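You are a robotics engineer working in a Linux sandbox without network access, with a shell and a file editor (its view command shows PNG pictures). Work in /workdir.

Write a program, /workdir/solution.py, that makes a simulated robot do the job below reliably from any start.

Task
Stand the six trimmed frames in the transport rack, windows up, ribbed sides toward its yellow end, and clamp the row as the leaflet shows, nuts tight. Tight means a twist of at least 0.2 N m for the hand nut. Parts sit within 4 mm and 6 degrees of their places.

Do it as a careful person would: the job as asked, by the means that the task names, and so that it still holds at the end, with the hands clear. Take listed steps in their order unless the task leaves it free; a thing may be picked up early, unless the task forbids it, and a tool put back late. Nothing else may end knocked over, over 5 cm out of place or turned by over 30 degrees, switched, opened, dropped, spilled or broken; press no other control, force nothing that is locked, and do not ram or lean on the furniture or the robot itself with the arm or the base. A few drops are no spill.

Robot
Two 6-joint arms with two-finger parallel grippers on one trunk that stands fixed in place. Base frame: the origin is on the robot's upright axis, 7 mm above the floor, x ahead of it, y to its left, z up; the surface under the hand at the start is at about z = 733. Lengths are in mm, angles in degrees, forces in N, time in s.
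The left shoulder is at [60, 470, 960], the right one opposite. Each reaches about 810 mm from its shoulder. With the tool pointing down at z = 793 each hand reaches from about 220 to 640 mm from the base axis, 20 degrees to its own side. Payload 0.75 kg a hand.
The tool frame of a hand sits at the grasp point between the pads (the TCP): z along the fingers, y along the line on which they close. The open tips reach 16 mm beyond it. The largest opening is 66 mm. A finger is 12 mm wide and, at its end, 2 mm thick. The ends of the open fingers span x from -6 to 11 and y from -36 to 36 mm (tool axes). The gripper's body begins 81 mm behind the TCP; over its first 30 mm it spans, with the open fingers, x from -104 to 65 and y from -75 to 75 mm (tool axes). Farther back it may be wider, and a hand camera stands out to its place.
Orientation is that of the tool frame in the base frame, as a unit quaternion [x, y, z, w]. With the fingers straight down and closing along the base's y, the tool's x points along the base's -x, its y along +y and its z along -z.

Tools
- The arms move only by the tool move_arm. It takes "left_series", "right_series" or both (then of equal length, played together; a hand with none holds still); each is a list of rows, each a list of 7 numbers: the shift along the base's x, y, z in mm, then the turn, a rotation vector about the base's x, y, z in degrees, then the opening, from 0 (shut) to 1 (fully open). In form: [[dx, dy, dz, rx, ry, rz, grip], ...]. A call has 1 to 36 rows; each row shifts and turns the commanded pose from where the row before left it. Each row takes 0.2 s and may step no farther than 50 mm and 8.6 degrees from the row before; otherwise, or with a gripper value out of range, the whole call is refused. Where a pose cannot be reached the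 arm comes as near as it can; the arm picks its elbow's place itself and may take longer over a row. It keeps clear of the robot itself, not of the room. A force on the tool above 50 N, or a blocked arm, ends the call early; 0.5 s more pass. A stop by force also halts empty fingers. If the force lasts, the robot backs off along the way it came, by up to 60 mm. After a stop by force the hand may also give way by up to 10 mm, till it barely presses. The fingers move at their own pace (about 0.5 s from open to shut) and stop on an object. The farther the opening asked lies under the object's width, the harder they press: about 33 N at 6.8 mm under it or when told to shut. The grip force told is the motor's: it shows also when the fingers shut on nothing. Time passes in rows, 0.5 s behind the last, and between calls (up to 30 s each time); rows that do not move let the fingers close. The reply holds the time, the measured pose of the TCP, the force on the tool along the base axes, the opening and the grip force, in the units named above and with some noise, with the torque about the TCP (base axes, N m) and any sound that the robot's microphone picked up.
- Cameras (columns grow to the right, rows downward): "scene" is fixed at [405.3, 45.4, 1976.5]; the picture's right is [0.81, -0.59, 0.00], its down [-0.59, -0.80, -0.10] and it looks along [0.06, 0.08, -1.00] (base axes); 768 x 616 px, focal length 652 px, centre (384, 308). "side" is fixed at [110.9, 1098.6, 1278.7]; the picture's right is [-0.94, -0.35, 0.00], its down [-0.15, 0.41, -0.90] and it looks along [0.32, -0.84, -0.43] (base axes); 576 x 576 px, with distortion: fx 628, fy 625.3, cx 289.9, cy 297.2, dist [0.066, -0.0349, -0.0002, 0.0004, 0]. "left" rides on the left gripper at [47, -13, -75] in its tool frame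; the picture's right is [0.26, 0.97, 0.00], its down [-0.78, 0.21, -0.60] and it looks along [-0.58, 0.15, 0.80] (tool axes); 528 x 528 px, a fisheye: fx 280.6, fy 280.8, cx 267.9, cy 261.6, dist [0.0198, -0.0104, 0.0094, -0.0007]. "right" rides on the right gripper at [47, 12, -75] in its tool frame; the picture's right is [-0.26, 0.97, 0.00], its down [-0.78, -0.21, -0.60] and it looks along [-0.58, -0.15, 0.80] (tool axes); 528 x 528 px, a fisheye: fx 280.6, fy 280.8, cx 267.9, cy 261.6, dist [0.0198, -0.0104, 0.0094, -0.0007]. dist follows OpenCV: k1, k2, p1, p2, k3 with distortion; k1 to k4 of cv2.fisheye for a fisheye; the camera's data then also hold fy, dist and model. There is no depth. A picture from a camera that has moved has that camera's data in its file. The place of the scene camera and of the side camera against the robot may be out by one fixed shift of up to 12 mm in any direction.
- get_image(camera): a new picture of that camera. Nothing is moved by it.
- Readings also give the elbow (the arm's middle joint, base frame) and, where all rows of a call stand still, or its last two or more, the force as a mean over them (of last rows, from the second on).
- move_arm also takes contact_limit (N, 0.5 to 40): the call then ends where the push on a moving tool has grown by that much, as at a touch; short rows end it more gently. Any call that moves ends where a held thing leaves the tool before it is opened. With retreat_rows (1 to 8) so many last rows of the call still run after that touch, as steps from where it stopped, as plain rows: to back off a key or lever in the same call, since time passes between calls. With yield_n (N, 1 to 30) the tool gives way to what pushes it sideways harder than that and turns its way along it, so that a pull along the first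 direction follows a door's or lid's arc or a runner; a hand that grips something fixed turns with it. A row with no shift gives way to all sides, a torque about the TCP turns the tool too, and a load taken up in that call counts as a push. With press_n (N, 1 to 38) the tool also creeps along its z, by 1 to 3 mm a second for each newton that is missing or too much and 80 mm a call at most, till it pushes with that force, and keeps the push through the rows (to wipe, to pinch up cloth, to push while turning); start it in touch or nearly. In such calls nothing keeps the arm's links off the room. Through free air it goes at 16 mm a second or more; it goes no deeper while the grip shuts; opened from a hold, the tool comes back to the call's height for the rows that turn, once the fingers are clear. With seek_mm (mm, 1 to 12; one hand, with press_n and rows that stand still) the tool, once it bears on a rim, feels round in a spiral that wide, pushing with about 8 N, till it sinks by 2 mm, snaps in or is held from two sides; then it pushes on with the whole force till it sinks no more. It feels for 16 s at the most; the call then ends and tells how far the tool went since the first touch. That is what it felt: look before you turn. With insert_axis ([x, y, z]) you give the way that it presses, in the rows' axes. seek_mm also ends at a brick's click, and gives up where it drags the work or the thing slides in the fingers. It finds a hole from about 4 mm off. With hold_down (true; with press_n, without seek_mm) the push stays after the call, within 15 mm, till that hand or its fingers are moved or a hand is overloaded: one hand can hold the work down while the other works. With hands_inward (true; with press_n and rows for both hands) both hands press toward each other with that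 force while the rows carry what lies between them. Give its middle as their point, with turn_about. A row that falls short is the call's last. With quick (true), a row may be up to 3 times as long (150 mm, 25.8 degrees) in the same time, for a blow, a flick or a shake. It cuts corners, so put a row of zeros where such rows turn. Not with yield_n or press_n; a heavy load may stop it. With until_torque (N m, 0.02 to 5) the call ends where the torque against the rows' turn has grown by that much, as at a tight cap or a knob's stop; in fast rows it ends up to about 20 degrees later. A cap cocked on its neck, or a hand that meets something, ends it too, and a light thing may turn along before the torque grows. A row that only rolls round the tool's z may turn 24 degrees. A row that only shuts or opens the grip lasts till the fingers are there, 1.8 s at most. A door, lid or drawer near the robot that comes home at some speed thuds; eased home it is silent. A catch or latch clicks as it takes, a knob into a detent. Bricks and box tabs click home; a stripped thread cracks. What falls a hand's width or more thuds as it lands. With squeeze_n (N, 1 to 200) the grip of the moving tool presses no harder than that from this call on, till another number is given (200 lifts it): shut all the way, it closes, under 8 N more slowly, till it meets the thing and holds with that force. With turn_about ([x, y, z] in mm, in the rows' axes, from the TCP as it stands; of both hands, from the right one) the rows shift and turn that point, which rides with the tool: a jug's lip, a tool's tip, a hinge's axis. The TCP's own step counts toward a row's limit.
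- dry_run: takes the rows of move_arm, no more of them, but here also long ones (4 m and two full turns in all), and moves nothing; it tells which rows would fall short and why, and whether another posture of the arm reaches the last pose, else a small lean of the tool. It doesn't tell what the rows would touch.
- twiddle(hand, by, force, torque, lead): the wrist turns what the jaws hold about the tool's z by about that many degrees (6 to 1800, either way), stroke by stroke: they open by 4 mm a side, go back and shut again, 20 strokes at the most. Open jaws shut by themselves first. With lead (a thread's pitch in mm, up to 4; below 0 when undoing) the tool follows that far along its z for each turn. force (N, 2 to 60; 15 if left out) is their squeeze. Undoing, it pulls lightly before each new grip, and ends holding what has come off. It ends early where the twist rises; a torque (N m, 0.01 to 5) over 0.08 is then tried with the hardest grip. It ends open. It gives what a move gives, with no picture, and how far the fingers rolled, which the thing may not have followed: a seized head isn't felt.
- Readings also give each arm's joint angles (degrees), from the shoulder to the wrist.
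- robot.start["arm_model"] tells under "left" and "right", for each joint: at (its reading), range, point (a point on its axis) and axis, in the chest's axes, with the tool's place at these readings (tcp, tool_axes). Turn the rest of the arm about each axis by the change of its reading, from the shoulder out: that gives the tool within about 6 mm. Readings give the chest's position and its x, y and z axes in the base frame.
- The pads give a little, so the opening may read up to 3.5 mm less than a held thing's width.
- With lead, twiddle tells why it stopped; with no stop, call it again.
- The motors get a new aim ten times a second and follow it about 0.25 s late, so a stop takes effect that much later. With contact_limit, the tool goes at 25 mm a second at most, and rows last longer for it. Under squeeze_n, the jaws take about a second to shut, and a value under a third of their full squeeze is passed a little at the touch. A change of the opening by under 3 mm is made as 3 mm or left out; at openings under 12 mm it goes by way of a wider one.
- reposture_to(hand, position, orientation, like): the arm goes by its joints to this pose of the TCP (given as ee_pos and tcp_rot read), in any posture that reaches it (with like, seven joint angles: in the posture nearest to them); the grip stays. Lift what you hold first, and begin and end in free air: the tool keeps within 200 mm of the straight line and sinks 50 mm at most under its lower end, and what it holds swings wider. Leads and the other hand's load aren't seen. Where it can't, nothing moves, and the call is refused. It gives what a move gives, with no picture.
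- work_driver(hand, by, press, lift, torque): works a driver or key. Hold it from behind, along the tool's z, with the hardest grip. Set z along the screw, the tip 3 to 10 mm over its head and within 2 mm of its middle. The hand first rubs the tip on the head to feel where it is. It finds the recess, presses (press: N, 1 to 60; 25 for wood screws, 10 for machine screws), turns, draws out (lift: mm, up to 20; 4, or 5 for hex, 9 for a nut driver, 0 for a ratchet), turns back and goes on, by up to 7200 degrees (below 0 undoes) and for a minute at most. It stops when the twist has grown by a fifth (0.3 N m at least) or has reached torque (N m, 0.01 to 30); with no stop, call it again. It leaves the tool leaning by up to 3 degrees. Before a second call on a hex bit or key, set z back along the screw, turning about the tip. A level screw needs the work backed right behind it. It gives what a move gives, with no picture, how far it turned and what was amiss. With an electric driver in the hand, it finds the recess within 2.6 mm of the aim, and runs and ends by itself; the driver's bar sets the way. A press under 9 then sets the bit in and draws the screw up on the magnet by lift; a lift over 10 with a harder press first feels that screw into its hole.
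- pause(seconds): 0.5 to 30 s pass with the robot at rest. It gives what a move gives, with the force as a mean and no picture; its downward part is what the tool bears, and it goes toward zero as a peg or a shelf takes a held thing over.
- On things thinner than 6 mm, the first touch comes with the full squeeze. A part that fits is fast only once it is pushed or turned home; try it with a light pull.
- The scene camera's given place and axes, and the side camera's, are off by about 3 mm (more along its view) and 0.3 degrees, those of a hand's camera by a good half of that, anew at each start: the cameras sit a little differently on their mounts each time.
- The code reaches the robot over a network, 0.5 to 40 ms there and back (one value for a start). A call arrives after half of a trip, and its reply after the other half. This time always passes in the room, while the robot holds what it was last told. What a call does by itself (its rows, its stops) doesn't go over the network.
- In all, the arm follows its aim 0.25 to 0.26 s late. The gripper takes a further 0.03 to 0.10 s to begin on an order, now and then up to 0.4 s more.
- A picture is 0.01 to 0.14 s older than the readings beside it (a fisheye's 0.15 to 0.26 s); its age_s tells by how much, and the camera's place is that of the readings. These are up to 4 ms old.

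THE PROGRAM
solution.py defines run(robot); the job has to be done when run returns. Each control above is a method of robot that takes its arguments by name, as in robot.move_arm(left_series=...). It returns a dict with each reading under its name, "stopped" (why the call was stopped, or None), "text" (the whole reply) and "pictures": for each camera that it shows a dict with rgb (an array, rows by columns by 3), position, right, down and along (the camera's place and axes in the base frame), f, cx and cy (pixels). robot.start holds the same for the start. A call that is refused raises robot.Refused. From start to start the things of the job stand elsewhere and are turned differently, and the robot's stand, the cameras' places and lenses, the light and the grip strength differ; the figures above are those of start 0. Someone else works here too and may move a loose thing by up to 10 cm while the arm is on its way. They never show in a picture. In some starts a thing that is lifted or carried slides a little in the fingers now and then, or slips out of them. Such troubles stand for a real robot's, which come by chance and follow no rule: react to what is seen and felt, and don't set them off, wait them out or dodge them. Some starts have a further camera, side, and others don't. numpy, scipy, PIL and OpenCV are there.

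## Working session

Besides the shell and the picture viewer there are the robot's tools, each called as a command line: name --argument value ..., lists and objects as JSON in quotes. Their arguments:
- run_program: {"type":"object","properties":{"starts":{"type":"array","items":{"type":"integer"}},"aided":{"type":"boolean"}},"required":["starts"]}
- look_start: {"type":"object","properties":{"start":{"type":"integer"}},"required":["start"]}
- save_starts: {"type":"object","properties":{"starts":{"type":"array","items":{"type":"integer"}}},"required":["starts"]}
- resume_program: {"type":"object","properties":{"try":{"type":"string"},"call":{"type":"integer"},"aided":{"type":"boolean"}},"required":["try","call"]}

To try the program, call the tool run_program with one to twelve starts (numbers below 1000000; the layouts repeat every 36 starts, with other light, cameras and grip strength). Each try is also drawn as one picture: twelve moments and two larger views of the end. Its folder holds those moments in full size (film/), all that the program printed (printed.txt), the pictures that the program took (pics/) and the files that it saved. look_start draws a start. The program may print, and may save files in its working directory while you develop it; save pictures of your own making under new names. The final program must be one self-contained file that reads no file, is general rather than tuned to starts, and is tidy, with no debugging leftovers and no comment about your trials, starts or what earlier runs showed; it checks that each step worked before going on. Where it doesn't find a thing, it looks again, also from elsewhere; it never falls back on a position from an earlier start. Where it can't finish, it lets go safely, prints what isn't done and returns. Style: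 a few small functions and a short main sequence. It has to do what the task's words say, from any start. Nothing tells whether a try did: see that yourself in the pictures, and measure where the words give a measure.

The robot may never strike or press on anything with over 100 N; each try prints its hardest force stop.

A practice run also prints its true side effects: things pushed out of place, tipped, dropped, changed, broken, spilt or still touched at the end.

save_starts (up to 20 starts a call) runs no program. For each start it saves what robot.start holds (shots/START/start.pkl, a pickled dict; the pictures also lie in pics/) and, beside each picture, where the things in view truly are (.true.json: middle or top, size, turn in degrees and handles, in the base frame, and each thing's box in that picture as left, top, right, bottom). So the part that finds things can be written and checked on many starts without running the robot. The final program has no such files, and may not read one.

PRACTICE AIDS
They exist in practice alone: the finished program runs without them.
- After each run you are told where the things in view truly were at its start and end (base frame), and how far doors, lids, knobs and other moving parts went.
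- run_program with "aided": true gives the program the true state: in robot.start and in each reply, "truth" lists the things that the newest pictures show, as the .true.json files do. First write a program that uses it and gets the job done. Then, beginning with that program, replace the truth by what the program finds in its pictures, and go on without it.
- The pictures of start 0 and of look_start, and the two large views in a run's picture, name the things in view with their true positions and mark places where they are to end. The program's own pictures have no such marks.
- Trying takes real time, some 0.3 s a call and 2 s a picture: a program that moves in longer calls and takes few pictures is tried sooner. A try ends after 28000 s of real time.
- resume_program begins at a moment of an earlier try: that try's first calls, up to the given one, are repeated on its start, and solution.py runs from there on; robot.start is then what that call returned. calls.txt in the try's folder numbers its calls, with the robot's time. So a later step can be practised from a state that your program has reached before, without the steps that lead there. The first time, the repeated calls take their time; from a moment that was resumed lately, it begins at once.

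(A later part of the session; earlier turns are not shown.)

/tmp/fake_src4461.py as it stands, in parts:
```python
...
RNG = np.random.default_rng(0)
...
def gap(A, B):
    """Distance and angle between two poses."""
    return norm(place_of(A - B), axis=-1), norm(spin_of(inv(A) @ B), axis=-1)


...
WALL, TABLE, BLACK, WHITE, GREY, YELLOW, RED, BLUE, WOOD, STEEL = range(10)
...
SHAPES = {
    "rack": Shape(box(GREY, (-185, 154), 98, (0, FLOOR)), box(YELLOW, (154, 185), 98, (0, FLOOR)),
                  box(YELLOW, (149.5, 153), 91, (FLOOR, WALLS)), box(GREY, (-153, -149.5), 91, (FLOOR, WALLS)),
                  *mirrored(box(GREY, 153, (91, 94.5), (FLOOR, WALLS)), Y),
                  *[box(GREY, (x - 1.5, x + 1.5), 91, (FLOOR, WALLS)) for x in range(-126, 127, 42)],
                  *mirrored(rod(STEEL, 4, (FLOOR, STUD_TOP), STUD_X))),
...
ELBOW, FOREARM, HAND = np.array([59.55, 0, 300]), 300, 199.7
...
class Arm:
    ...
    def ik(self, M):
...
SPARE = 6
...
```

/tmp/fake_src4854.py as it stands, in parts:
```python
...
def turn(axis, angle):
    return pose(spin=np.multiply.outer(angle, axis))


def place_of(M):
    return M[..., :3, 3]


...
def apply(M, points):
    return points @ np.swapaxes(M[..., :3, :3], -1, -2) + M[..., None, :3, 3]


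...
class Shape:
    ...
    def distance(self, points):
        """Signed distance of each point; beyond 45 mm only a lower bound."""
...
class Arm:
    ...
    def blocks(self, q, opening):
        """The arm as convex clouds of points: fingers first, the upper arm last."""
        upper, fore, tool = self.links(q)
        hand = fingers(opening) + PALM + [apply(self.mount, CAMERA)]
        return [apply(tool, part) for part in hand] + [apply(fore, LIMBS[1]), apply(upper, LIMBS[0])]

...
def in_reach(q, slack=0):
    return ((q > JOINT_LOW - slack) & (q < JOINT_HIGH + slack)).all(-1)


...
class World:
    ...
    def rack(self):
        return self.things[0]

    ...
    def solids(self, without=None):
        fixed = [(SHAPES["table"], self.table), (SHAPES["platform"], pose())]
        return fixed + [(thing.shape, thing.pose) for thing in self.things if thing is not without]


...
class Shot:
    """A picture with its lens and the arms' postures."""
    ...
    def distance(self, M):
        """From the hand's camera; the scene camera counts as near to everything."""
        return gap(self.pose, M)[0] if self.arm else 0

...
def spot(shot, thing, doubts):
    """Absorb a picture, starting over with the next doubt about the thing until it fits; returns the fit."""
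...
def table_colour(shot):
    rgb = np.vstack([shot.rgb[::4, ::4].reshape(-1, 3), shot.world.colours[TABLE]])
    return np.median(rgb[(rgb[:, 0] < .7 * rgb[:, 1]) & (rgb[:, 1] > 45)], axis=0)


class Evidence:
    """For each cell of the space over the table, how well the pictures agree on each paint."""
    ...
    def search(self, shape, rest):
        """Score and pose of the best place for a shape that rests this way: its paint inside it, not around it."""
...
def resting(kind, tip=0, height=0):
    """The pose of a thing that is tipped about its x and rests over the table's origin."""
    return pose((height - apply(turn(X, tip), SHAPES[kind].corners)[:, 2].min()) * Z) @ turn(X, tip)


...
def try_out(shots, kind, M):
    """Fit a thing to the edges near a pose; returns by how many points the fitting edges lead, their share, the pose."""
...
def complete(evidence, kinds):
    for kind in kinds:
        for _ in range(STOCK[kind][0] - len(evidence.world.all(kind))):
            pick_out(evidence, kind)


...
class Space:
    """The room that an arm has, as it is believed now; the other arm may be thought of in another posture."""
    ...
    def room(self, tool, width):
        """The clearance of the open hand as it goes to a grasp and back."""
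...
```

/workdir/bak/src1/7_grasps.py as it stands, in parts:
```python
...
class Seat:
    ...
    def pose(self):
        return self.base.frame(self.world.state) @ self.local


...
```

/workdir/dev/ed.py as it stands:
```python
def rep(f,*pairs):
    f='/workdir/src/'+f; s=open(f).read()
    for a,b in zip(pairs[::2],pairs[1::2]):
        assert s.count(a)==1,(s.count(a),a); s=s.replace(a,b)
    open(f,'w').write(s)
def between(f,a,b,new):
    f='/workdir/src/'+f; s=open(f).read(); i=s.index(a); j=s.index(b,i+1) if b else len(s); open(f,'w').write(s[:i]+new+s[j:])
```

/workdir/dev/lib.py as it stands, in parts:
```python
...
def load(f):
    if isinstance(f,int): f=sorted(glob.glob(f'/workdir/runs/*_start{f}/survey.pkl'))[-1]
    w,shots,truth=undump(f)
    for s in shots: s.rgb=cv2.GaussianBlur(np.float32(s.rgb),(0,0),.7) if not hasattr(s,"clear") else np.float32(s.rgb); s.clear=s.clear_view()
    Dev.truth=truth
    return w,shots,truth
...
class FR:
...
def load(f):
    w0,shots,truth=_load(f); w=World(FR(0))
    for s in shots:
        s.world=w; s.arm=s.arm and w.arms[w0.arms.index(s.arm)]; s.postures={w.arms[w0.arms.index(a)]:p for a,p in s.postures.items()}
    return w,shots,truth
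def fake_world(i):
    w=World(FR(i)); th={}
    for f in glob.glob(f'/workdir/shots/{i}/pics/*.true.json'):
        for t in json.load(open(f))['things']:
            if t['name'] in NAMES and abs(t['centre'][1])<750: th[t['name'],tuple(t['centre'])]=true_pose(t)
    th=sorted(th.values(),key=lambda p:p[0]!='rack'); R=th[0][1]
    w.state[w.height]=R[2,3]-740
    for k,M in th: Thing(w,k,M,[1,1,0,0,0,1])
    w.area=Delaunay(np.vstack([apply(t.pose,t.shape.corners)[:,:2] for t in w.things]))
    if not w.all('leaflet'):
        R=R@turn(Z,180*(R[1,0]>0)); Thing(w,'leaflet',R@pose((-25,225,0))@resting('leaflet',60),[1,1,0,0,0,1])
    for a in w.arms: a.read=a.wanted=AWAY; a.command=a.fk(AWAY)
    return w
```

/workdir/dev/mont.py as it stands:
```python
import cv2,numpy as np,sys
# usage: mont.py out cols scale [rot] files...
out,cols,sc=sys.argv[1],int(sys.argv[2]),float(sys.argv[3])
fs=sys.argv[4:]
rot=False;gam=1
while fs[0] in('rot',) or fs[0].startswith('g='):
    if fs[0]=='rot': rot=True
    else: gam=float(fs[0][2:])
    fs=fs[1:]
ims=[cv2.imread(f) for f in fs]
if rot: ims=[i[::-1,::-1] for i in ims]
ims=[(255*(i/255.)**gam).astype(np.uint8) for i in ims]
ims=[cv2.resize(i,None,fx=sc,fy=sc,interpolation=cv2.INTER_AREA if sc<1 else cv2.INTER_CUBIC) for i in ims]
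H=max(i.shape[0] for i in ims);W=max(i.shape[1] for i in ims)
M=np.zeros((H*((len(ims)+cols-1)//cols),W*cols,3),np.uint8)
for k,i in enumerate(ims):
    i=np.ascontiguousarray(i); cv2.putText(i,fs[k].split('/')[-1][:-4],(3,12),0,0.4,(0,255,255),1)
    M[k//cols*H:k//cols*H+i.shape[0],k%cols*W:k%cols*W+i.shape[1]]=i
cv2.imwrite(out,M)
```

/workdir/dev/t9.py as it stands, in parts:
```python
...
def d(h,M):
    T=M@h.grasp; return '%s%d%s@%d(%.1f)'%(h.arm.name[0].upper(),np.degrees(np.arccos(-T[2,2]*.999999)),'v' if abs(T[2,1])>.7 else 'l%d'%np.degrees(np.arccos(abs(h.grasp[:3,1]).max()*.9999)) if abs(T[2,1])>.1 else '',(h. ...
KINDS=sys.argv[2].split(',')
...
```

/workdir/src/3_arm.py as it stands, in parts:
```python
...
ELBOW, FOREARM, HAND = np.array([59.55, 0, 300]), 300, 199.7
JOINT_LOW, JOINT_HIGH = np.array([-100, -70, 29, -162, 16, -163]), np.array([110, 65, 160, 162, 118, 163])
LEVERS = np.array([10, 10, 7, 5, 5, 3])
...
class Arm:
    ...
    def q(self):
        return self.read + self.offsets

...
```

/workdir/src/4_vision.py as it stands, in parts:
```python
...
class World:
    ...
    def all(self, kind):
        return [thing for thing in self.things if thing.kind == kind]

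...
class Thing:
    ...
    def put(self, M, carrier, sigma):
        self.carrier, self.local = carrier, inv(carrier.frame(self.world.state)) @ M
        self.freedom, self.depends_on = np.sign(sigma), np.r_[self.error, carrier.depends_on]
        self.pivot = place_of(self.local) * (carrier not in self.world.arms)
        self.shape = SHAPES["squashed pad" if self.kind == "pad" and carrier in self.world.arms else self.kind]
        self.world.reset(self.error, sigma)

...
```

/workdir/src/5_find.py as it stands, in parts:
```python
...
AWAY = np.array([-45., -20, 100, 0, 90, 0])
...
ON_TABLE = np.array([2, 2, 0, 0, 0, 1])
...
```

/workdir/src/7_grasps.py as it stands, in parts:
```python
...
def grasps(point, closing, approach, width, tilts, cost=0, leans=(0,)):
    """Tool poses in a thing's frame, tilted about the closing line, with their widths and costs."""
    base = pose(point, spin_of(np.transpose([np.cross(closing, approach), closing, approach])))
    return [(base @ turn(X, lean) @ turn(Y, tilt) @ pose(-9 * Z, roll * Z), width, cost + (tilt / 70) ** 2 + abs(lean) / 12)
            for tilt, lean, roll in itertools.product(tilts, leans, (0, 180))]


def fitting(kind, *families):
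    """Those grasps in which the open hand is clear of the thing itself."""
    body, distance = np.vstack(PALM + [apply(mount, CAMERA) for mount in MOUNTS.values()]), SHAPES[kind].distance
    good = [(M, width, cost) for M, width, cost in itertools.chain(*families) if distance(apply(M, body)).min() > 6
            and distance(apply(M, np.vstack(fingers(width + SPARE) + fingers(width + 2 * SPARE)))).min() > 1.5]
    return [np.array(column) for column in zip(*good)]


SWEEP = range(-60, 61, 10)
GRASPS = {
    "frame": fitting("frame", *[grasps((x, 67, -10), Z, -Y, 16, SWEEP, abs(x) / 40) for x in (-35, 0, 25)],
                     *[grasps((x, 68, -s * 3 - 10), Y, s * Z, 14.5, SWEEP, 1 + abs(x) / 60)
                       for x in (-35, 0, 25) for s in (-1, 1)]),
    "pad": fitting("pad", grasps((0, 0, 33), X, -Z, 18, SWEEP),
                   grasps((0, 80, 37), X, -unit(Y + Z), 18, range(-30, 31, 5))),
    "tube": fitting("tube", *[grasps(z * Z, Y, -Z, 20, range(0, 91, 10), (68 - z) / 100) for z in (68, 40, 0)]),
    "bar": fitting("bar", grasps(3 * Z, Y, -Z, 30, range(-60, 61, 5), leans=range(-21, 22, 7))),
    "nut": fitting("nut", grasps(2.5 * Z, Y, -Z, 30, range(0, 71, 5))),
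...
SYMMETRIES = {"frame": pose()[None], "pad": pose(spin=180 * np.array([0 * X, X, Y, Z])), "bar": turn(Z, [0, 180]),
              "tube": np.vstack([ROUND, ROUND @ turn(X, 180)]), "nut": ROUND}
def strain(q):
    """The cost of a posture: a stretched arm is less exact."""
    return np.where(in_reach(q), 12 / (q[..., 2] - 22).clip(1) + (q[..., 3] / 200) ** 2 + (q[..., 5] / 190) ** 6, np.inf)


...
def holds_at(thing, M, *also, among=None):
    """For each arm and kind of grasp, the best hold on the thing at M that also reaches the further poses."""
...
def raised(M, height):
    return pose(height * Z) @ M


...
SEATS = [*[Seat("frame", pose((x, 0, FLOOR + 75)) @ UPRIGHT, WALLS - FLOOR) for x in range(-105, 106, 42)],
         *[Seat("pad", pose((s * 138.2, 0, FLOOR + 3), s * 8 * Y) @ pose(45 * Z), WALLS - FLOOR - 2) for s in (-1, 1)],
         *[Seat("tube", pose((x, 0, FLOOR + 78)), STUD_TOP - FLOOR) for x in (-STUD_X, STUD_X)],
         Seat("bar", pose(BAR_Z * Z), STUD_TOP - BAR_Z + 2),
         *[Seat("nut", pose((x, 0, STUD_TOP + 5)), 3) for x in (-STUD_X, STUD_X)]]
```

```bash
cd /workdir/dev && cat > t10.py <<'E'
exec(open('lib.py').read())
for st in range(36):
    w=fake_world(st); o=[]
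    R=w.rack.pose
    for t in w.all('nut')+w.all('bar')+w.all('tube')+w.all('pad'):
        M=t.pose
        o.append('%s(%d,%d)'%(t.kind[0],M[0,3],M[1,3])+('%d'%(np.degrees(np.arctan2(M[1,0],M[0,0]))%180) if t.kind=='bar' else ''))
    print(st,*o,flush=True)
E
python3 t10.py; python3 - <<'E'
import pickle
s=pickle.load(open('/workdir/shots/0/start.pkl','rb'))
print(s['arm_model']['left'])
E
```

```text
0 n(283,351) n(312,415) b(306,116)95 t(319,591) t(321,531) p(362,228) p(367,23)
1 n(218,254) n(342,239) b(244,37)97 t(230,444) t(261,393) p(280,139) p(338,-49)
2 n(348,264) n(452,455) b(338,-8)83 t(368,407) t(369,347) p(414,172) p(426,-113)
3 n(296,191) n(659,185) b(293,-36)87 t(303,354) t(311,295) p(356,55) p(353,-178)
4 n(376,222) n(647,472) b(335,-16)79 t(450,360) t(432,303) p(426,110) p(373,-117)
5 n(346,449) n(445,521) b(290,-24)85 t(359,315) t(351,255) p(370,109) p(352,-93)
6 n(426,453) n(503,585) b(346,-7)87 t(406,382) t(411,322) p(424,148) p(398,-76)
7 n(464,356) n(348,224) b(322,-20)77 t(394,369) t(385,310) p(401,101) p(409,-116)
8 n(417,253) n(433,491) b(397,-49)83 t(445,381) t(446,321) p(460,102) p(460,-108)
9 n(222,283) n(330,343) b(271,16)100 t(230,462) t(228,402) p(304,118) p(362,-74)
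10 n(251,218) n(329,208) b(284,-4)96 t(254,409) t(273,352) p(327,52) p(357,-144)
11 n(299,60) n(276,325) b(329,-199)106 t(242,223) t(272,171) p(407,-68) p(448,-307)
12 n(432,580) n(453,317) b(327,81)88 t(412,498) t(419,439) p(423,179) p(409,-34)
13 n(245,420) n(447,562) b(330,-20)99 t(290,323) t(313,268) p(386,94) p(403,-105)
14 n(301,275) n(371,305) b(306,46)90 t(361,477) t(344,419) p(386,150) p(369,-95)
15 n(332,163) n(297,378) b(334,-63)97 t(303,287) t(315,228) p(416,39) p(442,-235)
16 n(421,149) n(500,163) b(375,-108)78 t(461,307) t(466,247) p(440,2) p(401,-206)
17 n(322,243) n(334,555) b(313,-12)88 t(301,459) t(312,400) p(375,180) p(398,-108)
18 n(518,465) n(653,68) b(310,68)83 t(413,370) t(384,317) p(389,92) p(343,-107)
19 n(246,411) n(280,172) b(310,-53)100 t(217,316) t(224,257) p(398,35) p(410,-170)
20 n(306,387) n(616,332) b(288,150)92 t(271,550) t(268,490) p(346,247) p(351,45)
21 n(354,318) n(498,443) b(344,26)86 t(433,355) t(427,295) p(417,146) p(400,-79)
22 n(284,187) n(246,243) b(319,-86)98 t(267,380) t(266,320) p(364,40) p(434,-205)
23 n(622,438) n(424,167) b(310,-8)77 t(392,329) t(377,271) p(380,38) p(364,-175)
24 n(531,383) n(465,367) b(353,-185)90 t(344,191) t(321,136) p(407,-83) p(451,-296)
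25 n(274,270) n(261,544) b(316,49)89 t(326,400) t(336,341) p(388,103) p(393,-89)
26 n(401,347) n(506,591) b(362,107)88 t(450,489) t(454,429) p(483,179) p(433,-32)
27 n(278,421) n(222,437) b(320,-35)103 t(254,290) t(288,241) p(346,91) p(387,-115)
28 n(352,251) n(418,284) b(297,-40)88 t(355,446) t(373,388) p(386,102) p(373,-167)
29 n(672,133) n(354,334) b(293,77)79 t(417,519) t(391,465) p(369,178) p(341,-21)
30 n(295,263) n(277,581) b(298,14)95 t(250,383) t(272,326) p(338,139) p(379,-60)
31 n(306,311) n(638,194) b(276,-32)85 t(334,451) t(328,391) p(339,127) p(348,-98)
32 n(313,240) n(391,293) b(314,1)90 t(390,415) t(388,355) p(390,98) p(364,-106)
33 n(406,311) n(733,490) b(340,40)86 t(402,507) t(406,447) p(419,171) p(410,-66)
34 n(328,277) n(390,583) b(339,45)92 t(355,413) t(351,353) p(393,153) p(410,-93)
35 n(299,361) n(642,156) b(305,17)97 t(275,490) t(297,433) p(338,200) p(378,-58)
{'at': [28.8, 4.67, 0.0, 88.77, -0.03, 87.15, 28.78], 'range': [[-175.0, 175.0], [-104.0, 70.0], [0.0, 0.0], [2.0, 178.0], [-175.0, 175.0], [-105.0, 126.0], [-175.0, 175.0]], 'point': [[60.0, 470.0, -48.0], [60.0, 470.0, 0.0], [60.0, 470.0, 0.0], [133.4, 429.6, 294.2], [308.4, 333.5, 282.1], [395.8, 285.4, 276.1], [394.9, 286.0, 171.4]], 'axis': [[0.0, 0.0, -1.0], [0.4817, 0.8763, 0.0], [0.0, 0.0, 0.0], [0.4817, 0.8763, 0.0], [-0.8748, 0.4808, 0.06], [0.4817, 0.8763, 0.0005], [0.0089, -0.0054, 0.9999]], 'slides': [False, False, False, False, False, False, False], 'tcp': [394.2, 286.5, 76.4], 'tool_axes': [[-1.0, -0.0006, 0.0081], [-0.0005, 1.0, 0.0054], [-0.0081, 0.0054, -1.0]]}
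```

```bash
cd /workdir && ls shots/18/pics shots/29/pics shots/1/pics| tr '\n' ' '; python3 dev/mont.py /tmp/m.png 2 1 g=0.7 shots/{18,29,1}/pics/*scene.png $(ls shots/{18,29,35,3}/pics/*side.png 2>/dev/null| head -1)
```

```text
shots/1/pics: 000_left.json 000_left.png 000_left.true.json 000_right.json 000_right.png 000_right.true.json 000_scene.json 000_scene.png 000_scene.true.json 000_side.json 000_side.png 000_side.true.json  shots/18/pics: 000_left.json 000_left.png 000_left.true.json 000_right.json 000_right.png 000_right.true.json 000_scene.json 000_scene.png 000_scene.true.json 000_side.json 000_side.png 000_side.true.json  shots/29/pics: 000_left.json 000_left.png 000_left.true.json 000_right.json 000_right.png 000_right.true.json 000_scene.json 000_scene.png 000_scene.true.json 000_side.json 000_side.png 000_side.true.json 
```

View /tmp/m.png

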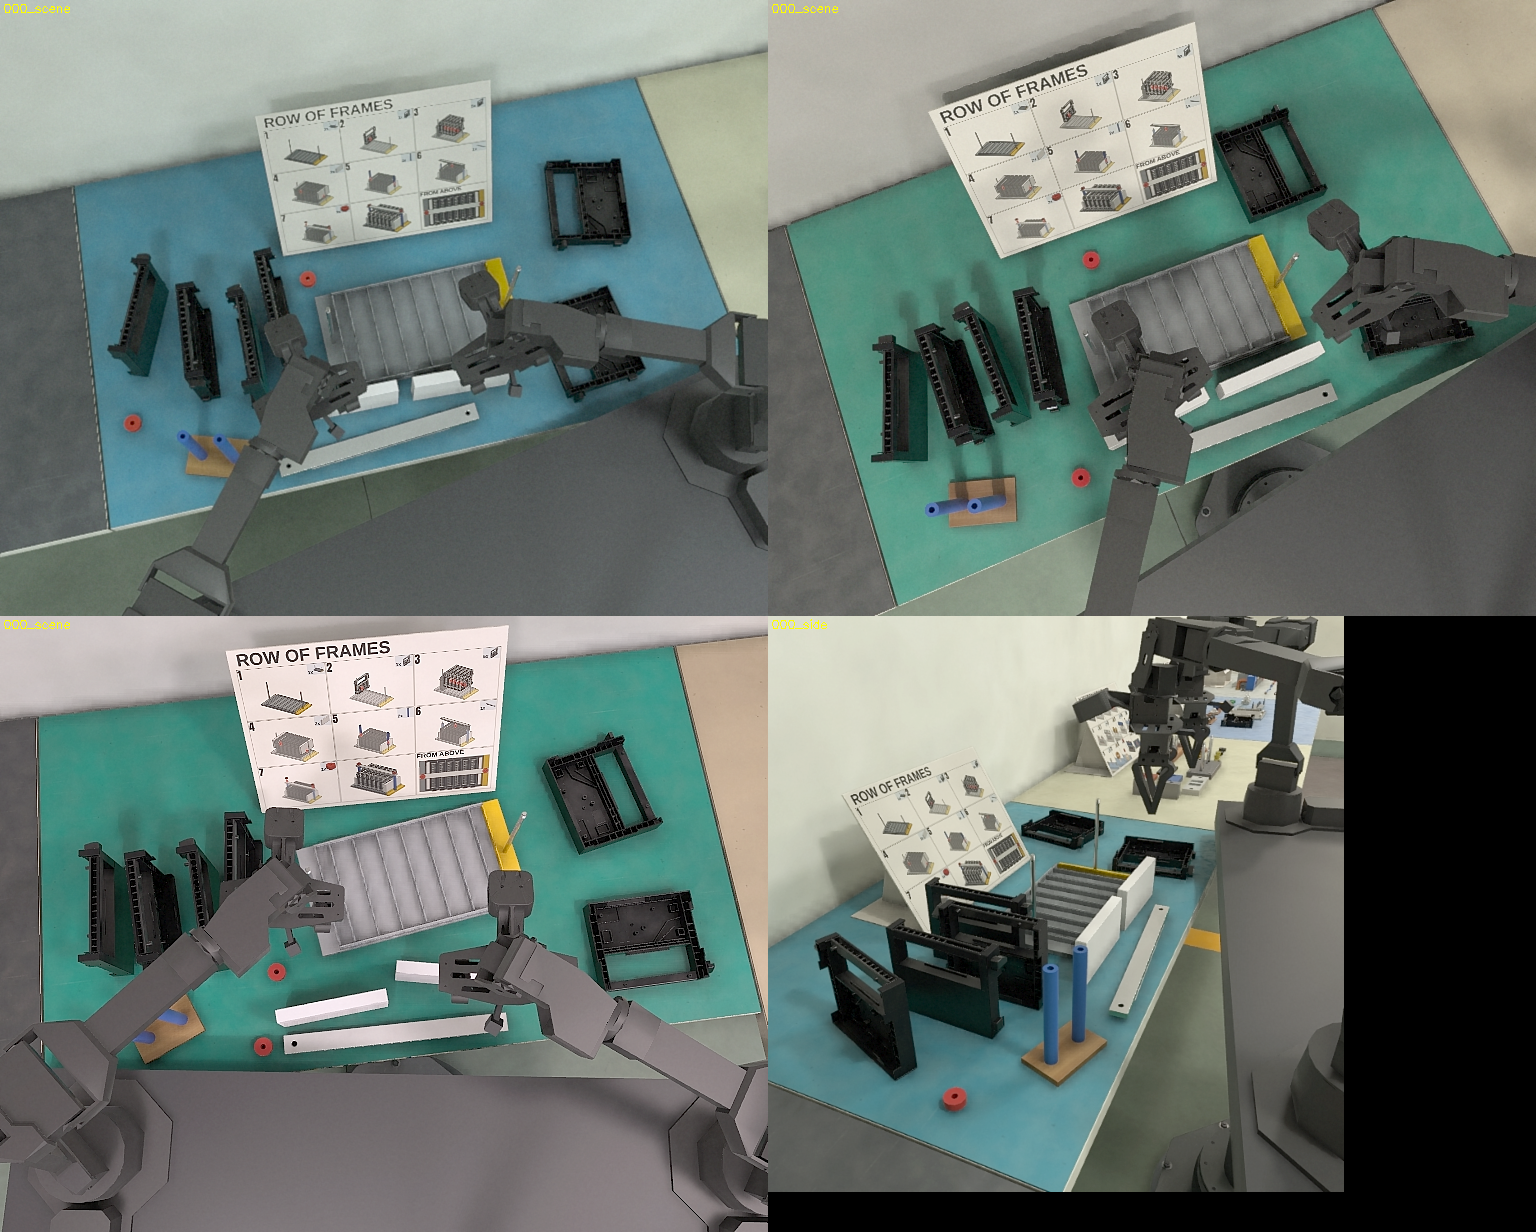

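```bash
cd /workdir/src && PYTHONPATH=../dev python3 - <<'E'
from ed import *
rep('7_grasps.py','''fitting("bar", grasps(3 * Z, Y, -Z, 30, range(-60, 61, 5), leans=range(-21, 22, 7))),''',
'''fitting("bar", *[grasps((x, 0, 3 + abs(lean) / 3.5), Y, -Z, 30 + abs(lean) / 7, range(-60, 61, 5), x / 15, [lean])
                            for x in (0, 10) for lean in range(-18, 19, 6)]),''',
'''fitting("pad", grasps((0, 0, 33), X, -Z, 18, SWEEP),''','''fitting("pad", grasps((0, 0, 33), X, -Z, 18, SWEEP), grasps((0, 44, 37), X, -Z, 18, (-8, 0, 8)),''')
E
cd ../dev; sed -i 's|w.area=Delaunay(np.vstack(\[apply(t.pose,t.shape.corners)\[:,:2\] for t in w.things\]))|w.area=Delaunay(np.vstack([apply(t.pose,t.shape.corners)[:,:2]+d for t in w.things for d in((-15,0),(0,50),(0,-50))]))|' lib.py
cat > t10.py <<'E'
exec(open('lib.py').read())
for st in (3,18,29,31,35,20,33,27):
    w=fake_world(st); o=[]
    for seat in SEATS[:11]:
        M=w.rack.pose@seat.local
        H=[holds_at(t,t.pose,raised(t.pose,45)) for t in w.all('nut')]; h=min(H,key=len)
        o.append('%d(%.1f)'%(len(h),min([x.cost for x in h.values()],default=0)))
        thing=sorted((t for t in w.all(seat.kind) if not t.seat),key=lambda t:((inv(w.rack.pose)@t.pose)[0,3]>0,gap(t.pose,M)[0]))[0]
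        thing.put(M,w,ON_TABLE); thing.seat=seat
    print(st,*o,flush=True)
E
python3 t10.py & python3 t9.py '(1,2,6,8,11,15,17,19,21,22,24,26,32,33)' pad,bar; wait
```

```text
{'frame': 181, 'pad': 58, 'tube': 56, 'bar': 504, 'nut': 30} 123
1 p:L45l0(1.8) p:R60l0(1.2) b:L23l12@-10(2.2) 5s
2 p:l_L65l0(1.0) p:R60l0(1.0) b:R45l6(2.8) 5s
3 0(0.0) 0(0.0) 0(0.0) 0(0.0) 0(0.0) 0(0.0) 0(0.0) 0(0.0) 0(0.0) 0(0.0) 0(0.0)
6 p:l_L65l0(1.2) p:R60l0(1.0) b:L41l12@-10(2.5) 5s
8 p:l_L65l0(1.0) p:R60l0(1.1) b:R46l12(2.7) 5s
18 0(0.0) 0(0.0) 0(0.0) 0(0.0) 0(0.0) 0(0.0) 0(0.0) 0(0.0) 0(0.0) 0(0.0) 0(0.0)
11 p:l^R60l0(1.0) p:R11l0(3.6) b:R18l18(2.8) 6s
15 p:l_L65l0(1.0) p:R60l0(1.2) b:r_L47l18@-10(2.5) 6s
29 0(0.0) 0(0.0) 0(0.0) 0(0.0) 0(0.0) 0(0.0) 0(0.0) 0(0.0) 0(0.0) 0(0.0) 0(0.0)
17 p:l_L65l0(1.2) p:R60l0(1.0) b:L45@-10(2.0) 5s
19 p:L60l0(1.0) p:R60l0(1.4) b:L45l6@-10(2.0) 5s
21 p:l_L70l0(1.0) p:R60l0(1.1) b:L46l12@-10(3.1) 5s
31 0(0.0) 0(0.0) 0(0.0) 4(2.1) 10(2.1) 14(2.1) 14(2.1) 14(2.1) 14(2.1) 14(2.1) 14(2.1)
22 p:L60l0(1.0) p:R60l0(1.2) b:L40@-10(1.9) 5s
24 p:R45l0(1.8) p:R11l0(3.6) b:R18l18(2.5) 4s
26 p:l_L60l0(1.3) p:R60l0(1.0) b:XXX691/0 4s
35 7(2.4) 0(0.0) 0(0.0) 0(0.0) 0(0.0) 0(0.0) 0(0.0) 0(0.0) 0(0.0) 0(0.0) 0(0.0)
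32 p:L50l0(1.6) p:R60l0(1.2) b:L45l6@-10(2.4) 4s
33 p:L60l0(1.1) p:R60l0(1.1) b:L45@-10(1.8) 4s
20 0(0.0) 9(1.5) 17(1.1) 20(1.1) 20(1.1) 20(1.1) 20(1.1) 20(1.1) 20(1.1) 20(1.1) 20(1.1)
33 0(0.0) 0(0.0) 0(0.0) 0(0.0) 10(2.6) 10(2.6) 10(2.6) 10(2.6) 10(2.6) 10(2.6) 10(2.6)
27 7(1.3) 7(1.3) 7(1.3) 7(1.3) 7(1.3) 7(1.3) 7(1.3) 7(1.3) 7(1.3) 7(1.3) 7(1.3)
```

```bash
cd /workdir/dev; cat > t10.py <<'E'
exec(open('lib.py').read())
def why(w,t,among=None,n=3):
    tools,widths,costs=among or GRASPS[t.kind]; res=[]
    for arm in w.arms:
        sp=Space(arm,t,AWAY)
        for S in SYMMETRIES[t.kind]:
          for g,wd in zip(tools,widths):
            T=t.pose@S@g; q=arm.ik(T)
            if in_reach(q):
                B=arm.blocks(q,wd+SPARE)
                d,k,b=min((sh.distance(apply(inv(M),p)).min()-4.5*(b>=4),k,b) for k,(sh,M) in enumerate(sp.solids) for b,p in enumerate(B) if k or b>1)
                res.append((round(d,1),[n for n,s in SHAPES.items() if s is sp.solids[k][0]][0],b,int(np.degrees(np.arccos(-T[2,2]))),round(sp.room(T,wd),1)))
    return len(res),sorted(res)[::-1][:n]
for st in (3,18,29,35):
    w=fake_world(st); o=[]
    nut=max(w.all('nut'),key=lambda t:t.pose[0,3]); R=inv(w.rack.pose)
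    print(st,place_of(R@nut.pose),place_of(R@w.all('leaflet')[0].pose),[place_of(R@t.pose)[:2].round() for t in w.all('frame')])
    for i,seat in enumerate(SEATS[:12]):
        M=w.rack.pose@seat.local
        if i in(0,1,2,4,6,11): print('  ',i,why(w,nut))
        thing=sorted((t for t in w.all(seat.kind) if not t.seat),key=lambda t:((inv(w.rack.pose)@t.pose)[0,3]>0,gap(t.pose,M)[0]))[0]
        thing.put(M,w,ON_TABLE); thing.seat=seat
E
python3 t10.py | sed 's/np.float64//g'
```

```text
3 [ 211.12 -178.37    8.  ] [  25.   -225.    133.17] [array([253., -33.]), array([317., -73.]), array([ 377., -106.]), array([492., -45.]), array([-289.,  288.]), array([-382.,  -22.])]
   0 (69, [((-11.4), 'frame', 4, 24, (-11.9)), ((-12.2), 'frame', 8, 24, (-12.7)), ((-13.1), 'frame', 9, 29, (-13.6))])
   1 (69, [((-11.4), 'frame', 4, 24, (-11.9)), ((-12.2), 'frame', 8, 24, (-12.7)), ((-13.1), 'frame', 9, 29, (-13.6))])
   2 (69, [((-11.4), 'frame', 4, 24, (-11.9)), ((-12.2), 'frame', 8, 24, (-12.7)), ((-13.1), 'frame', 9, 29, (-13.6))])
   4 (69, [((-4.6), 'leaflet', 0, 39, (-5.1)), ((-4.8), 'leaflet', 0, 54, (-5.3)), ((-4.8), 'leaflet', 0, 45, (-5.3))])
   6 (69, [((-4.6), 'leaflet', 1, 39, (-5.1)), ((-4.6), 'leaflet', 0, 39, (-5.1)), ((-4.8), 'leaflet', 1, 45, (-5.3))])
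   11 (69, [((-4.6), 'leaflet', 1, 39, (-5.1)), ((-4.6), 'leaflet', 0, 39, (-5.1)), ((-4.8), 'leaflet', 1, 45, (-5.3))])
18 [-190.48  136.16    8.  ] [-25.   225.   133.17] [array([-256.,   65.]), array([-322.,   -3.]), array([-407.,   31.]), array([-505.,  100.]), array([ 297., -105.]), array([384., 176.])]
   0 (0, [])
   1 (0, [])
   2 (0, [])
   4 (0, [])
   6 (0, [])
   11 (0, [])
29 [-120.06  162.62    8.  ] [-25.   225.   133.17] [array([-247.,   24.]), array([-332.,   24.]), array([-394.,   21.]), array([-487.,   21.]), array([ 367., -119.]), array([247., 216.])]
   0 (21, [((-4.8), 'leaflet', 1, 39, (-5.3)), ((-4.8), 'leaflet', 0, 39, (-5.3)), ((-4.9), 'leaflet', 1, 45, (-5.4))])
   1 (21, [((-14.3), 'frame', 7, 45, (-14.8)), ((-14.4), 'frame', 7, 50, (-14.9)), ((-15.0), 'frame', 6, 39, (-15.5))])
   2 (21, [((-14.3), 'frame', 7, 45, (-14.8)), ((-14.4), 'frame', 7, 50, (-14.9)), ((-15.0), 'frame', 6, 39, (-15.5))])
   4 (21, [((-14.3), 'frame', 7, 45, (-14.8)), ((-14.4), 'frame', 7, 50, (-14.9)), ((-15.0), 'frame', 6, 39, (-15.5))])
   6 (21, [((-14.3), 'frame', 7, 45, (-14.8)), ((-14.4), 'frame', 7, 50, (-14.9)), ((-15.0), 'frame', 6, 39, (-15.5))])
   11 (21, [((-14.4), 'pad', 7, 45, (-14.9)), ((-14.4), 'frame', 7, 50, (-14.9)), ((-15.0), 'frame', 6, 39, (-15.5))])
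35 [-86.15 154.27   8.  ] [-87.89 282.97 133.7 ] [array([-225.,   21.]), array([-321.,   33.]), array([-396.,   65.]), array([-511.,   32.]), array([ 364., -141.]), array([404., 135.])]
   0 (86, [((14.9), 'rack', 2, 24, (1.1)), ((14.0), 'rack', 2, 24, (1.1)), ((11.3), 'frame', 10, 29, (0.9))])
   1 (86, [((-6.9), 'frame', 10, 54, (-7.4)), ((-8.0), 'frame', 7, 24, (-8.5)), ((-8.9), 'frame', 6, 29, (-9.4))])
   2 (86, [((-6.0), 'frame', 6, 54, (-6.5)), ((-10.1), 'table', 9, 59, (-10.6)), ((-11.6), 'frame', 6, 49, (-12.1))])
   4 (86, [((-6.0), 'frame', 6, 54, (-6.5)), ((-10.1), 'table', 9, 59, (-10.6)), ((-11.6), 'frame', 6, 49, (-12.1))])
   6 (86, [((-6.0), 'frame', 6, 54, (-6.5)), ((-10.1), 'table', 9, 59, (-10.6)), ((-11.6), 'frame', 6, 49, (-12.1))])
   11 (86, [((-12.8), 'frame', 6, 24, (-13.3)), ((-13.4), 'pad', 6, 54, (-13.9)), ((-13.6), 'frame', 6, 39, (-14.1))])
```

```bash
cd /workdir/src && PYTHONPATH=../dev python3 - <<'E'
from ed import *
rep('3_arm.py','np.array([-100, -70, 29, -162, 16, -163]), np.array([110, 65, 160, 162, 118, 163])','np.array([-100, -70, 24, -162, 16, -163]), np.array([110, 68.5, 160, 162, 118, 163])')
rep('7_grasps.py','''    return np.where(in_reach(q), 12 / (q[..., 2] - 22).clip(1) + (q[..., 3] / 200) ** 2 + (q[..., 5] / 190) ** 6, np.inf)''',
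'''    cost = 15 / (q[..., 2] - 18).clip(1) + (q[..., 1] / 66) ** 16 + (q[..., 3] / 200) ** 2 + (q[..., 5] / 190) ** 6
    return np.where(in_reach(q), cost, np.inf)''')
E
cd ../dev; cat >> lib.py <<'E'
_fw=fake_world
def fake_world(i):
    w=_fw(i); f=f'/workdir/shots/{i}/leaflet.npy'; t=w.all('leaflet')[0]
    if not os.path.exists(f):
        class Rb(FR):
            def pause(s,**k): return s.start
            def get_image(s,**k): return s.start
        w.robot=Rb(i); s=Shot(w); w.colours[TABLE]=table_colour(s); w.things.remove(t); spot(s,w.rack,[(0,0)]); complete(Evidence([s]),['leaflet']); np.save(f,inv(w.rack.pose)@w.all('leaflet')[0].pose); return fake_world(i)
    t.put(w.rack.pose@np.load(f),w,ON_TABLE); return w
E
python3 t10.py | sed 's/np.float64//g' & python3 t9.py '(15,21,26,)' bar; wait
```

```text
{'frame': 181, 'pad': 58, 'tube': 56, 'bar': 504, 'nut': 30} 123
15 b:R43l18@10(5.9) 4s
3 [ 211.12 -178.37    8.  ] [ -24.74 -245.65  133.16] [array([253., -33.]), array([317., -73.]), array([ 377., -106.]), array([492., -45.]), array([-289.,  288.]), array([-382.,  -22.])]
   0 (91, [((-11.4), 'frame', 4, 24, (-11.9)), ((-12.2), 'frame', 8, 24, (-12.7)), ((-13.1), 'frame', 9, 29, (-13.6))])
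   1 (91, [((-11.4), 'frame', 4, 24, (-11.9)), ((-12.2), 'frame', 8, 24, (-12.7)), ((-13.1), 'frame', 9, 29, (-13.6))])
   2 (91, [((-11.4), 'frame', 4, 24, (-11.9)), ((-12.2), 'frame', 8, 24, (-12.7)), ((-13.1), 'frame', 9, 29, (-13.6))])
   4 (91, [((20.4), 'table', 2, 24, (1.1)), ((20.4), 'table', 2, 24, (1.1)), ((20.4), 'table', 2, 24, (1.1))])
   6 (91, [((20.4), 'table', 2, 24, (1.1)), ((20.4), 'table', 2, 24, (1.1)), ((20.4), 'table', 2, 24, (1.1))])
   11 (91, [((20.4), 'table', 2, 24, (1.1)), ((20.4), 'table', 2, 24, (1.1)), ((18.7), 'table', 2, 29, (0.9))])
18 [-190.48  136.16    8.  ] [-13.73 261.58 133.28] [array([-256.,   65.]), array([-322.,   -3.]), array([-407.,   31.]), array([-505.,  100.]), array([ 297., -105.]), array([384., 176.])]
   0 (21, [((-15.7), 'frame', 6, 50, (-16.2)), ((-15.7), 'frame', 6, 50, (-16.2)), ((-16.0), 'frame', 6, 45, (-16.5))])
   1 (21, [((2.2), 'frame', 6, 45, (-2.8)), ((-3.4), 'frame', 6, 50, (-3.9)), ((-4.2), 'table', 8, 50, (-4.7))])
   2 (21, [((5.4), 'rack', 2, 45, (-2.8)), ((3.7), 'rack', 1, 45, (0.8)), ((3.7), 'rack', 0, 45, (0.8))])
   4 (21, [((5.4), 'rack', 2, 45, (-2.8)), ((3.7), 'rack', 1, 45, (0.8)), ((3.7), 'rack', 0, 45, (0.8))])
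   6 (21, [((5.4), 'rack', 2, 45, (-2.8)), ((3.7), 'rack', 1, 45, (0.8)), ((3.7), 'rack', 0, 45, (0.8))])
   11 (21, [((1.3), 'pad', 6, 50, (0.8)), ((-0.0), 'rack', 2, 54, (-0.5)), ((-3.1), 'pad', 6, 45, (-3.6))])Traceback (most recent call last):
  File "/workdir/dev/t9.py", line 7, in <module>
    w=fake_world(st); out=[]; t0=time.time()
  File "<string>", line 43, in fake_world
IndexError: list index out of range
Traceback (most recent call last):
  File "/workdir/dev/t10.py", line 15, in <module>
    w=fake_world(st); o=[]
  File "<string>", line 43, in fake_world
IndexError: list index out of range
```

```bash
cd /workdir/dev; python3 - <<'E'
s=open('lib.py').read()
s=s.replace("complete(Evidence([s]),['leaflet']); np.save(f,inv(w.rack.pose)@w.all('leaflet')[0].pose)","r=max((try_out([s],'leaflet',pose(RNG.normal(size=3)*(20,25,0)+(50,0,0))@pose(place_of(t.pose))@turn(Z,RNG.normal()*6)@pose(-place_of(t.pose))@t.pose if k>2 else Evidence([s]).search(SHAPES['leaflet'],resting('leaflet',60))[1]) for k in range(40)),key=first); print('leaflet',i,r[:2],place_of(inv(w.rack.pose)@r[2])); np.save(f,inv(w.rack.pose)@r[2])")
s=s.replace("if not os.path.exists(f):","if abs(abs((inv(w.rack.pose)@t.pose)[1,3])-225)>.01: return w\n    if not os.path.exists(f):")
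open('lib.py','w').write(s)
E
python3 t10.py | sed 's/np.float64//g' | tail -15 & python3 t9.py '(21,26,)' bar; wait
```

```text
{'frame': 181, 'pad': 58, 'tube': 56, 'bar': 504, 'nut': 30} 123
leaflet 21 (np.float64(-19.800000000000004), np.float64(0.26582278481012656)) [  7.03 252.3  133.24]
21 b:R45l6(3.4) 4s
leaflet 26 (np.float64(-30.199999999999996), np.float64(0.20642201834862386)) [  3.68 255.66 133.14]
26 b:XXX731/0 4s
leaflet 29 ((-17.199999999999996), (0.27467811158798283)) [-51.61 336.13 133.1 ]
29 [-120.06  162.62    8.  ] [-51.61 336.13 133.1 ] [array([-247.,   24.]), array([-332.,   24.]), array([-394.,   21.]), array([-487.,   21.]), array([ 367., -119.]), array([247., 216.])]
   0 (48, [((3.8), 'rack', 10, 34, (0.8)), ((3.8), 'rack', 10, 34, (0.8)), ((-0.8), 'rack', 10, 45, (-1.3))])
   1 (48, [((-14.1), 'frame', 7, 34, (-14.6)), ((-14.1), 'frame', 7, 34, (-14.6)), ((-14.1), 'frame', 6, 54, (-14.6))])
   2 (48, [((-14.1), 'frame', 7, 34, (-14.6)), ((-14.1), 'frame', 7, 34, (-14.6)), ((-14.1), 'frame', 6, 54, (-14.6))])
   4 (48, [((-14.1), 'frame', 7, 34, (-14.6)), ((-14.1), 'frame', 7, 34, (-14.6)), ((-14.1), 'frame', 6, 54, (-14.6))])
   6 (48, [((-14.1), 'frame', 7, 34, (-14.6)), ((-14.1), 'frame', 7, 34, (-14.6)), ((-14.1), 'frame', 6, 54, (-14.6))])
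   11 (48, [((-14.2), 'pad', 7, 34, (-14.7)), ((-14.2), 'pad', 7, 34, (-14.7)), ((-14.3), 'pad', 5, 45, (-14.8))])
35 [-86.15 154.27   8.  ] [-87.89 282.97 133.7 ] [array([-225.,   21.]), array([-321.,   33.]), array([-396.,   65.]), array([-511.,   32.]), array([ 364., -141.]), array([404., 135.])]
   0 (96, [((16.6), 'rack', 10, 19, (1.4)), ((14.9), 'rack', 2, 24, (1.1)), ((14.0), 'rack', 2, 24, (1.1))])
   1 (96, [((-6.9), 'frame', 10, 54, (-7.4)), ((-7.5), 'frame', 7, 19, (-8.0)), ((-8.0), 'frame', 7, 24, (-8.5))])
   2 (96, [((-6.0), 'frame', 6, 54, (-6.5)), ((-10.1), 'table', 9, 59, (-10.6)), ((-11.6), 'frame', 6, 49, (-12.1))])
   4 (96, [((-6.0), 'frame', 6, 54, (-6.5)), ((-10.1), 'table', 9, 59, (-10.6)), ((-11.6), 'frame', 6, 49, (-12.1))])
   6 (96, [((-6.0), 'frame', 6, 54, (-6.5)), ((-10.1), 'table', 9, 59, (-10.6)), ((-11.6), 'frame', 6, 49, (-12.1))])
   11 (96, [((-12.8), 'frame', 6, 24, (-13.3)), ((-13.4), 'pad', 6, 54, (-13.9)), ((-13.6), 'frame', 6, 39, (-14.1))])
```

```bash
cd /workdir/dev; sed -n '1,13p' t10.py > t12.py; cat >> t12.py <<'E'
G=fitting("bar", *[grasps((x, 0, 3 + abs(lean) / 3.5), Y, -Z, 30 + abs(lean) / 7, range(-70, 71, 5), x / 15, [lean]) for x in (0, 10) for lean in range(-30, 31, 6)])
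for st in (26,15):
    w=fake_world(st)
    for i,seat in enumerate(SEATS[:11]):
        M=w.rack.pose@seat.local
        thing=sorted((t for t in w.all(seat.kind) if not t.seat),key=lambda t:((inv(w.rack.pose)@t.pose)[0,3]>0,gap(t.pose,M)[0]))[0]
        if i==10: tk=holds_at(thing,thing.pose,among=G)
        thing.put(M,w,ON_TABLE); thing.seat=seat
    for up in(28,37):
      print(st,up,[(h.arm.name[0],int(np.degrees(np.arccos(-h.grasp[2,2]))+.5),int(np.degrees(np.arcsin(abs(h.grasp[2,1])))+.5),round(float(h.cost),1),k in tk) for k,h in holds_at(thing,M,raised(M,up),among=G).items()])
E
python3 t12.py
```

```text
26 28 []
26 37 []
15 28 [('l', 48, 18, 3.1, False), ('l', 43, 18, 3.6, False), ('l', 43, 18, 3.7, False), ('l', 46, 12, 3.6, False), ('l', 46, 12, 3.6, False), ('l', 43, 18, 3.7, False), ('l', 43, 18, 3.6, False), ('l', 48, 18, 3.1, False), ('l', 48, 18, 5.5, False), ('l', 41, 12, 5.1, False), ('l', 41, 12, 4.1, False), ('l', 46, 12, 2.5, False), ('l', 39, 18, 4.2, False), ('l', 39, 18, 4.1, False), ('l', 43, 18, 3.3, False), ('l', 43, 18, 2.6, False), ('l', 48, 18, 2.5, False), ('r', 43, 18, 4.1, True), ('r', 43, 18, 4.1, False), ('r', 48, 18, 3.6, False), ('r', 48, 18, 3.6, False), ('r', 43, 18, 4.1, False), ('r', 43, 18, 4.1, True), ('r', 39, 18, 6.5, True), ('r', 39, 18, 6.5, False), ('r', 43, 18, 5.6, True), ('r', 43, 18, 5.6, False), ('r', 48, 18, 5.4, False), ('r', 48, 18, 3.9, False)]
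15 37 [('l', 48, 18, 3.2, False), ('l', 43, 18, 4.0, False), ('l', 43, 18, 4.1, False), ('l', 46, 12, 4.0, False), ('l', 46, 12, 4.0, False), ('l', 43, 18, 4.1, False), ('l', 43, 18, 4.0, False), ('l', 48, 18, 3.2, False), ('l', 48, 18, 5.6, False), ('l', 46, 12, 2.6, False), ('l', 43, 18, 3.3, False), ('l', 43, 18, 2.7, False), ('l', 48, 18, 2.5, False), ('r', 48, 18, 3.8, False), ('r', 48, 18, 3.8, False), ('r', 43, 18, 5.9, True), ('r', 43, 18, 5.9, False), ('r', 48, 18, 5.5, False)]
```

```bash
cd /workdir/dev; cat > t12.py <<'E'
exec(open('lib.py').read())
for st in (26,15,8,21):
    w=fake_world(st); M=w.rack.pose@SEATS[10].local
    for arm in w.arms:
      for x,lean in((10,0),(10,12),(10,18),(20,18),(10,22),(25,22)):
        o=[]
        for tilt in (20,30,40,45,50,55):
            T=np.array([raised(M,28)@S@g[0] for S in SYMMETRIES['bar'] for g in grasps((x,0,3+lean/3.5),Y,-Z,30,(tilt,-tilt),0,(lean,-lean))])
            o.append(norm(place_of(T@pose(-HAND*Z))-arm.shoulder,axis=1).min().round())
        print(st,arm.name,x,lean,*o)
E
python3 t12.py
```

```text
26 left 10 0 682.0 667.0 653.0 647.0 641.0 636.0
26 left 10 12 646.0 633.0 622.0 618.0 614.0 612.0
26 left 10 18 628.0 616.0 607.0 603.0 601.0 600.0
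26 left 20 18 624.0 612.0 604.0 601.0 599.0 598.0
26 left 10 22 616.0 604.0 596.0 594.0 593.0 592.0
26 left 25 22 610.0 599.0 592.0 590.0 589.0 589.0
26 right 10 0 725.0 699.0 674.0 662.0 651.0 642.0
26 right 10 12 699.0 673.0 650.0 640.0 631.0 624.0
26 right 10 18 686.0 661.0 639.0 630.0 621.0 615.0
26 right 20 18 678.0 654.0 632.0 623.0 615.0 608.0
26 right 10 22 677.0 653.0 631.0 623.0 615.0 609.0
26 right 25 22 666.0 641.0 621.0 612.0 605.0 599.0
15 left 10 0 677.0 650.0 624.0 613.0 602.0 592.0
15 left 10 12 652.0 626.0 602.0 592.0 582.0 574.0
15 left 10 18 639.0 613.0 591.0 581.0 573.0 566.0
15 left 20 18 632.0 606.0 583.0 574.0 566.0 559.0
15 left 10 22 631.0 605.0 583.0 574.0 566.0 560.0
15 left 25 22 619.0 594.0 572.0 563.0 556.0 549.0
15 right 10 0 674.0 658.0 643.0 637.0 631.0 625.0
15 right 10 12 638.0 624.0 612.0 608.0 604.0 602.0
15 right 10 18 620.0 607.0 597.0 594.0 591.0 590.0
15 right 20 18 616.0 603.0 594.0 591.0 588.0 587.0
15 right 10 22 608.0 596.0 587.0 584.0 583.0 582.0
15 right 25 22 601.0 590.0 582.0 580.0 578.0 578.0
leaflet 8 (np.float64(-31.999999999999993), np.float64(0.24285714285714285)) [-75.19 288.04 133.13]
8 left 10 0 689.0 666.0 645.0 635.0 626.0 618.0
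8 left 10 12 658.0 636.0 618.0 610.0 603.0 597.0
8 left 10 18 642.0 622.0 604.0 597.0 591.0 587.0
8 left 20 18 636.0 616.0 599.0 592.0 586.0 582.0
8 left 10 22 632.0 612.0 596.0 589.0 584.0 580.0
8 left 25 22 623.0 603.0 587.0 581.0 576.0 572.0
8 right 10 0 661.0 639.0 620.0 611.0 603.0 595.0
8 right 10 12 629.0 609.0 592.0 585.0 579.0 574.0
8 right 10 18 613.0 594.0 578.0 572.0 567.0 563.0
8 right 20 18 607.0 588.0 573.0 567.0 562.0 558.0
8 right 10 22 602.0 583.0 569.0 563.0 559.0 556.0
8 right 25 22 593.0 575.0 561.0 556.0 551.0 549.0
21 left 10 0 677.0 653.0 631.0 620.0 611.0 602.0
21 left 10 12 647.0 624.0 604.0 596.0 588.0 582.0
21 left 10 18 632.0 610.0 591.0 584.0 577.0 572.0
21 left 20 18 625.0 604.0 585.0 578.0 571.0 566.0
21 left 10 22 622.0 601.0 583.0 576.0 569.0 565.0
21 left 25 22 612.0 591.0 574.0 567.0 561.0 557.0
21 right 10 0 658.0 636.0 616.0 606.0 598.0 590.0
21 right 10 12 626.0 606.0 588.0 581.0 574.0 568.0
21 right 10 18 610.0 591.0 574.0 568.0 562.0 558.0
21 right 20 18 604.0 585.0 569.0 563.0 557.0 553.0
21 right 10 22 600.0 580.0 565.0 559.0 554.0 551.0
21 right 25 22 591.0 572.0 557.0 551.0 547.0 544.0
```

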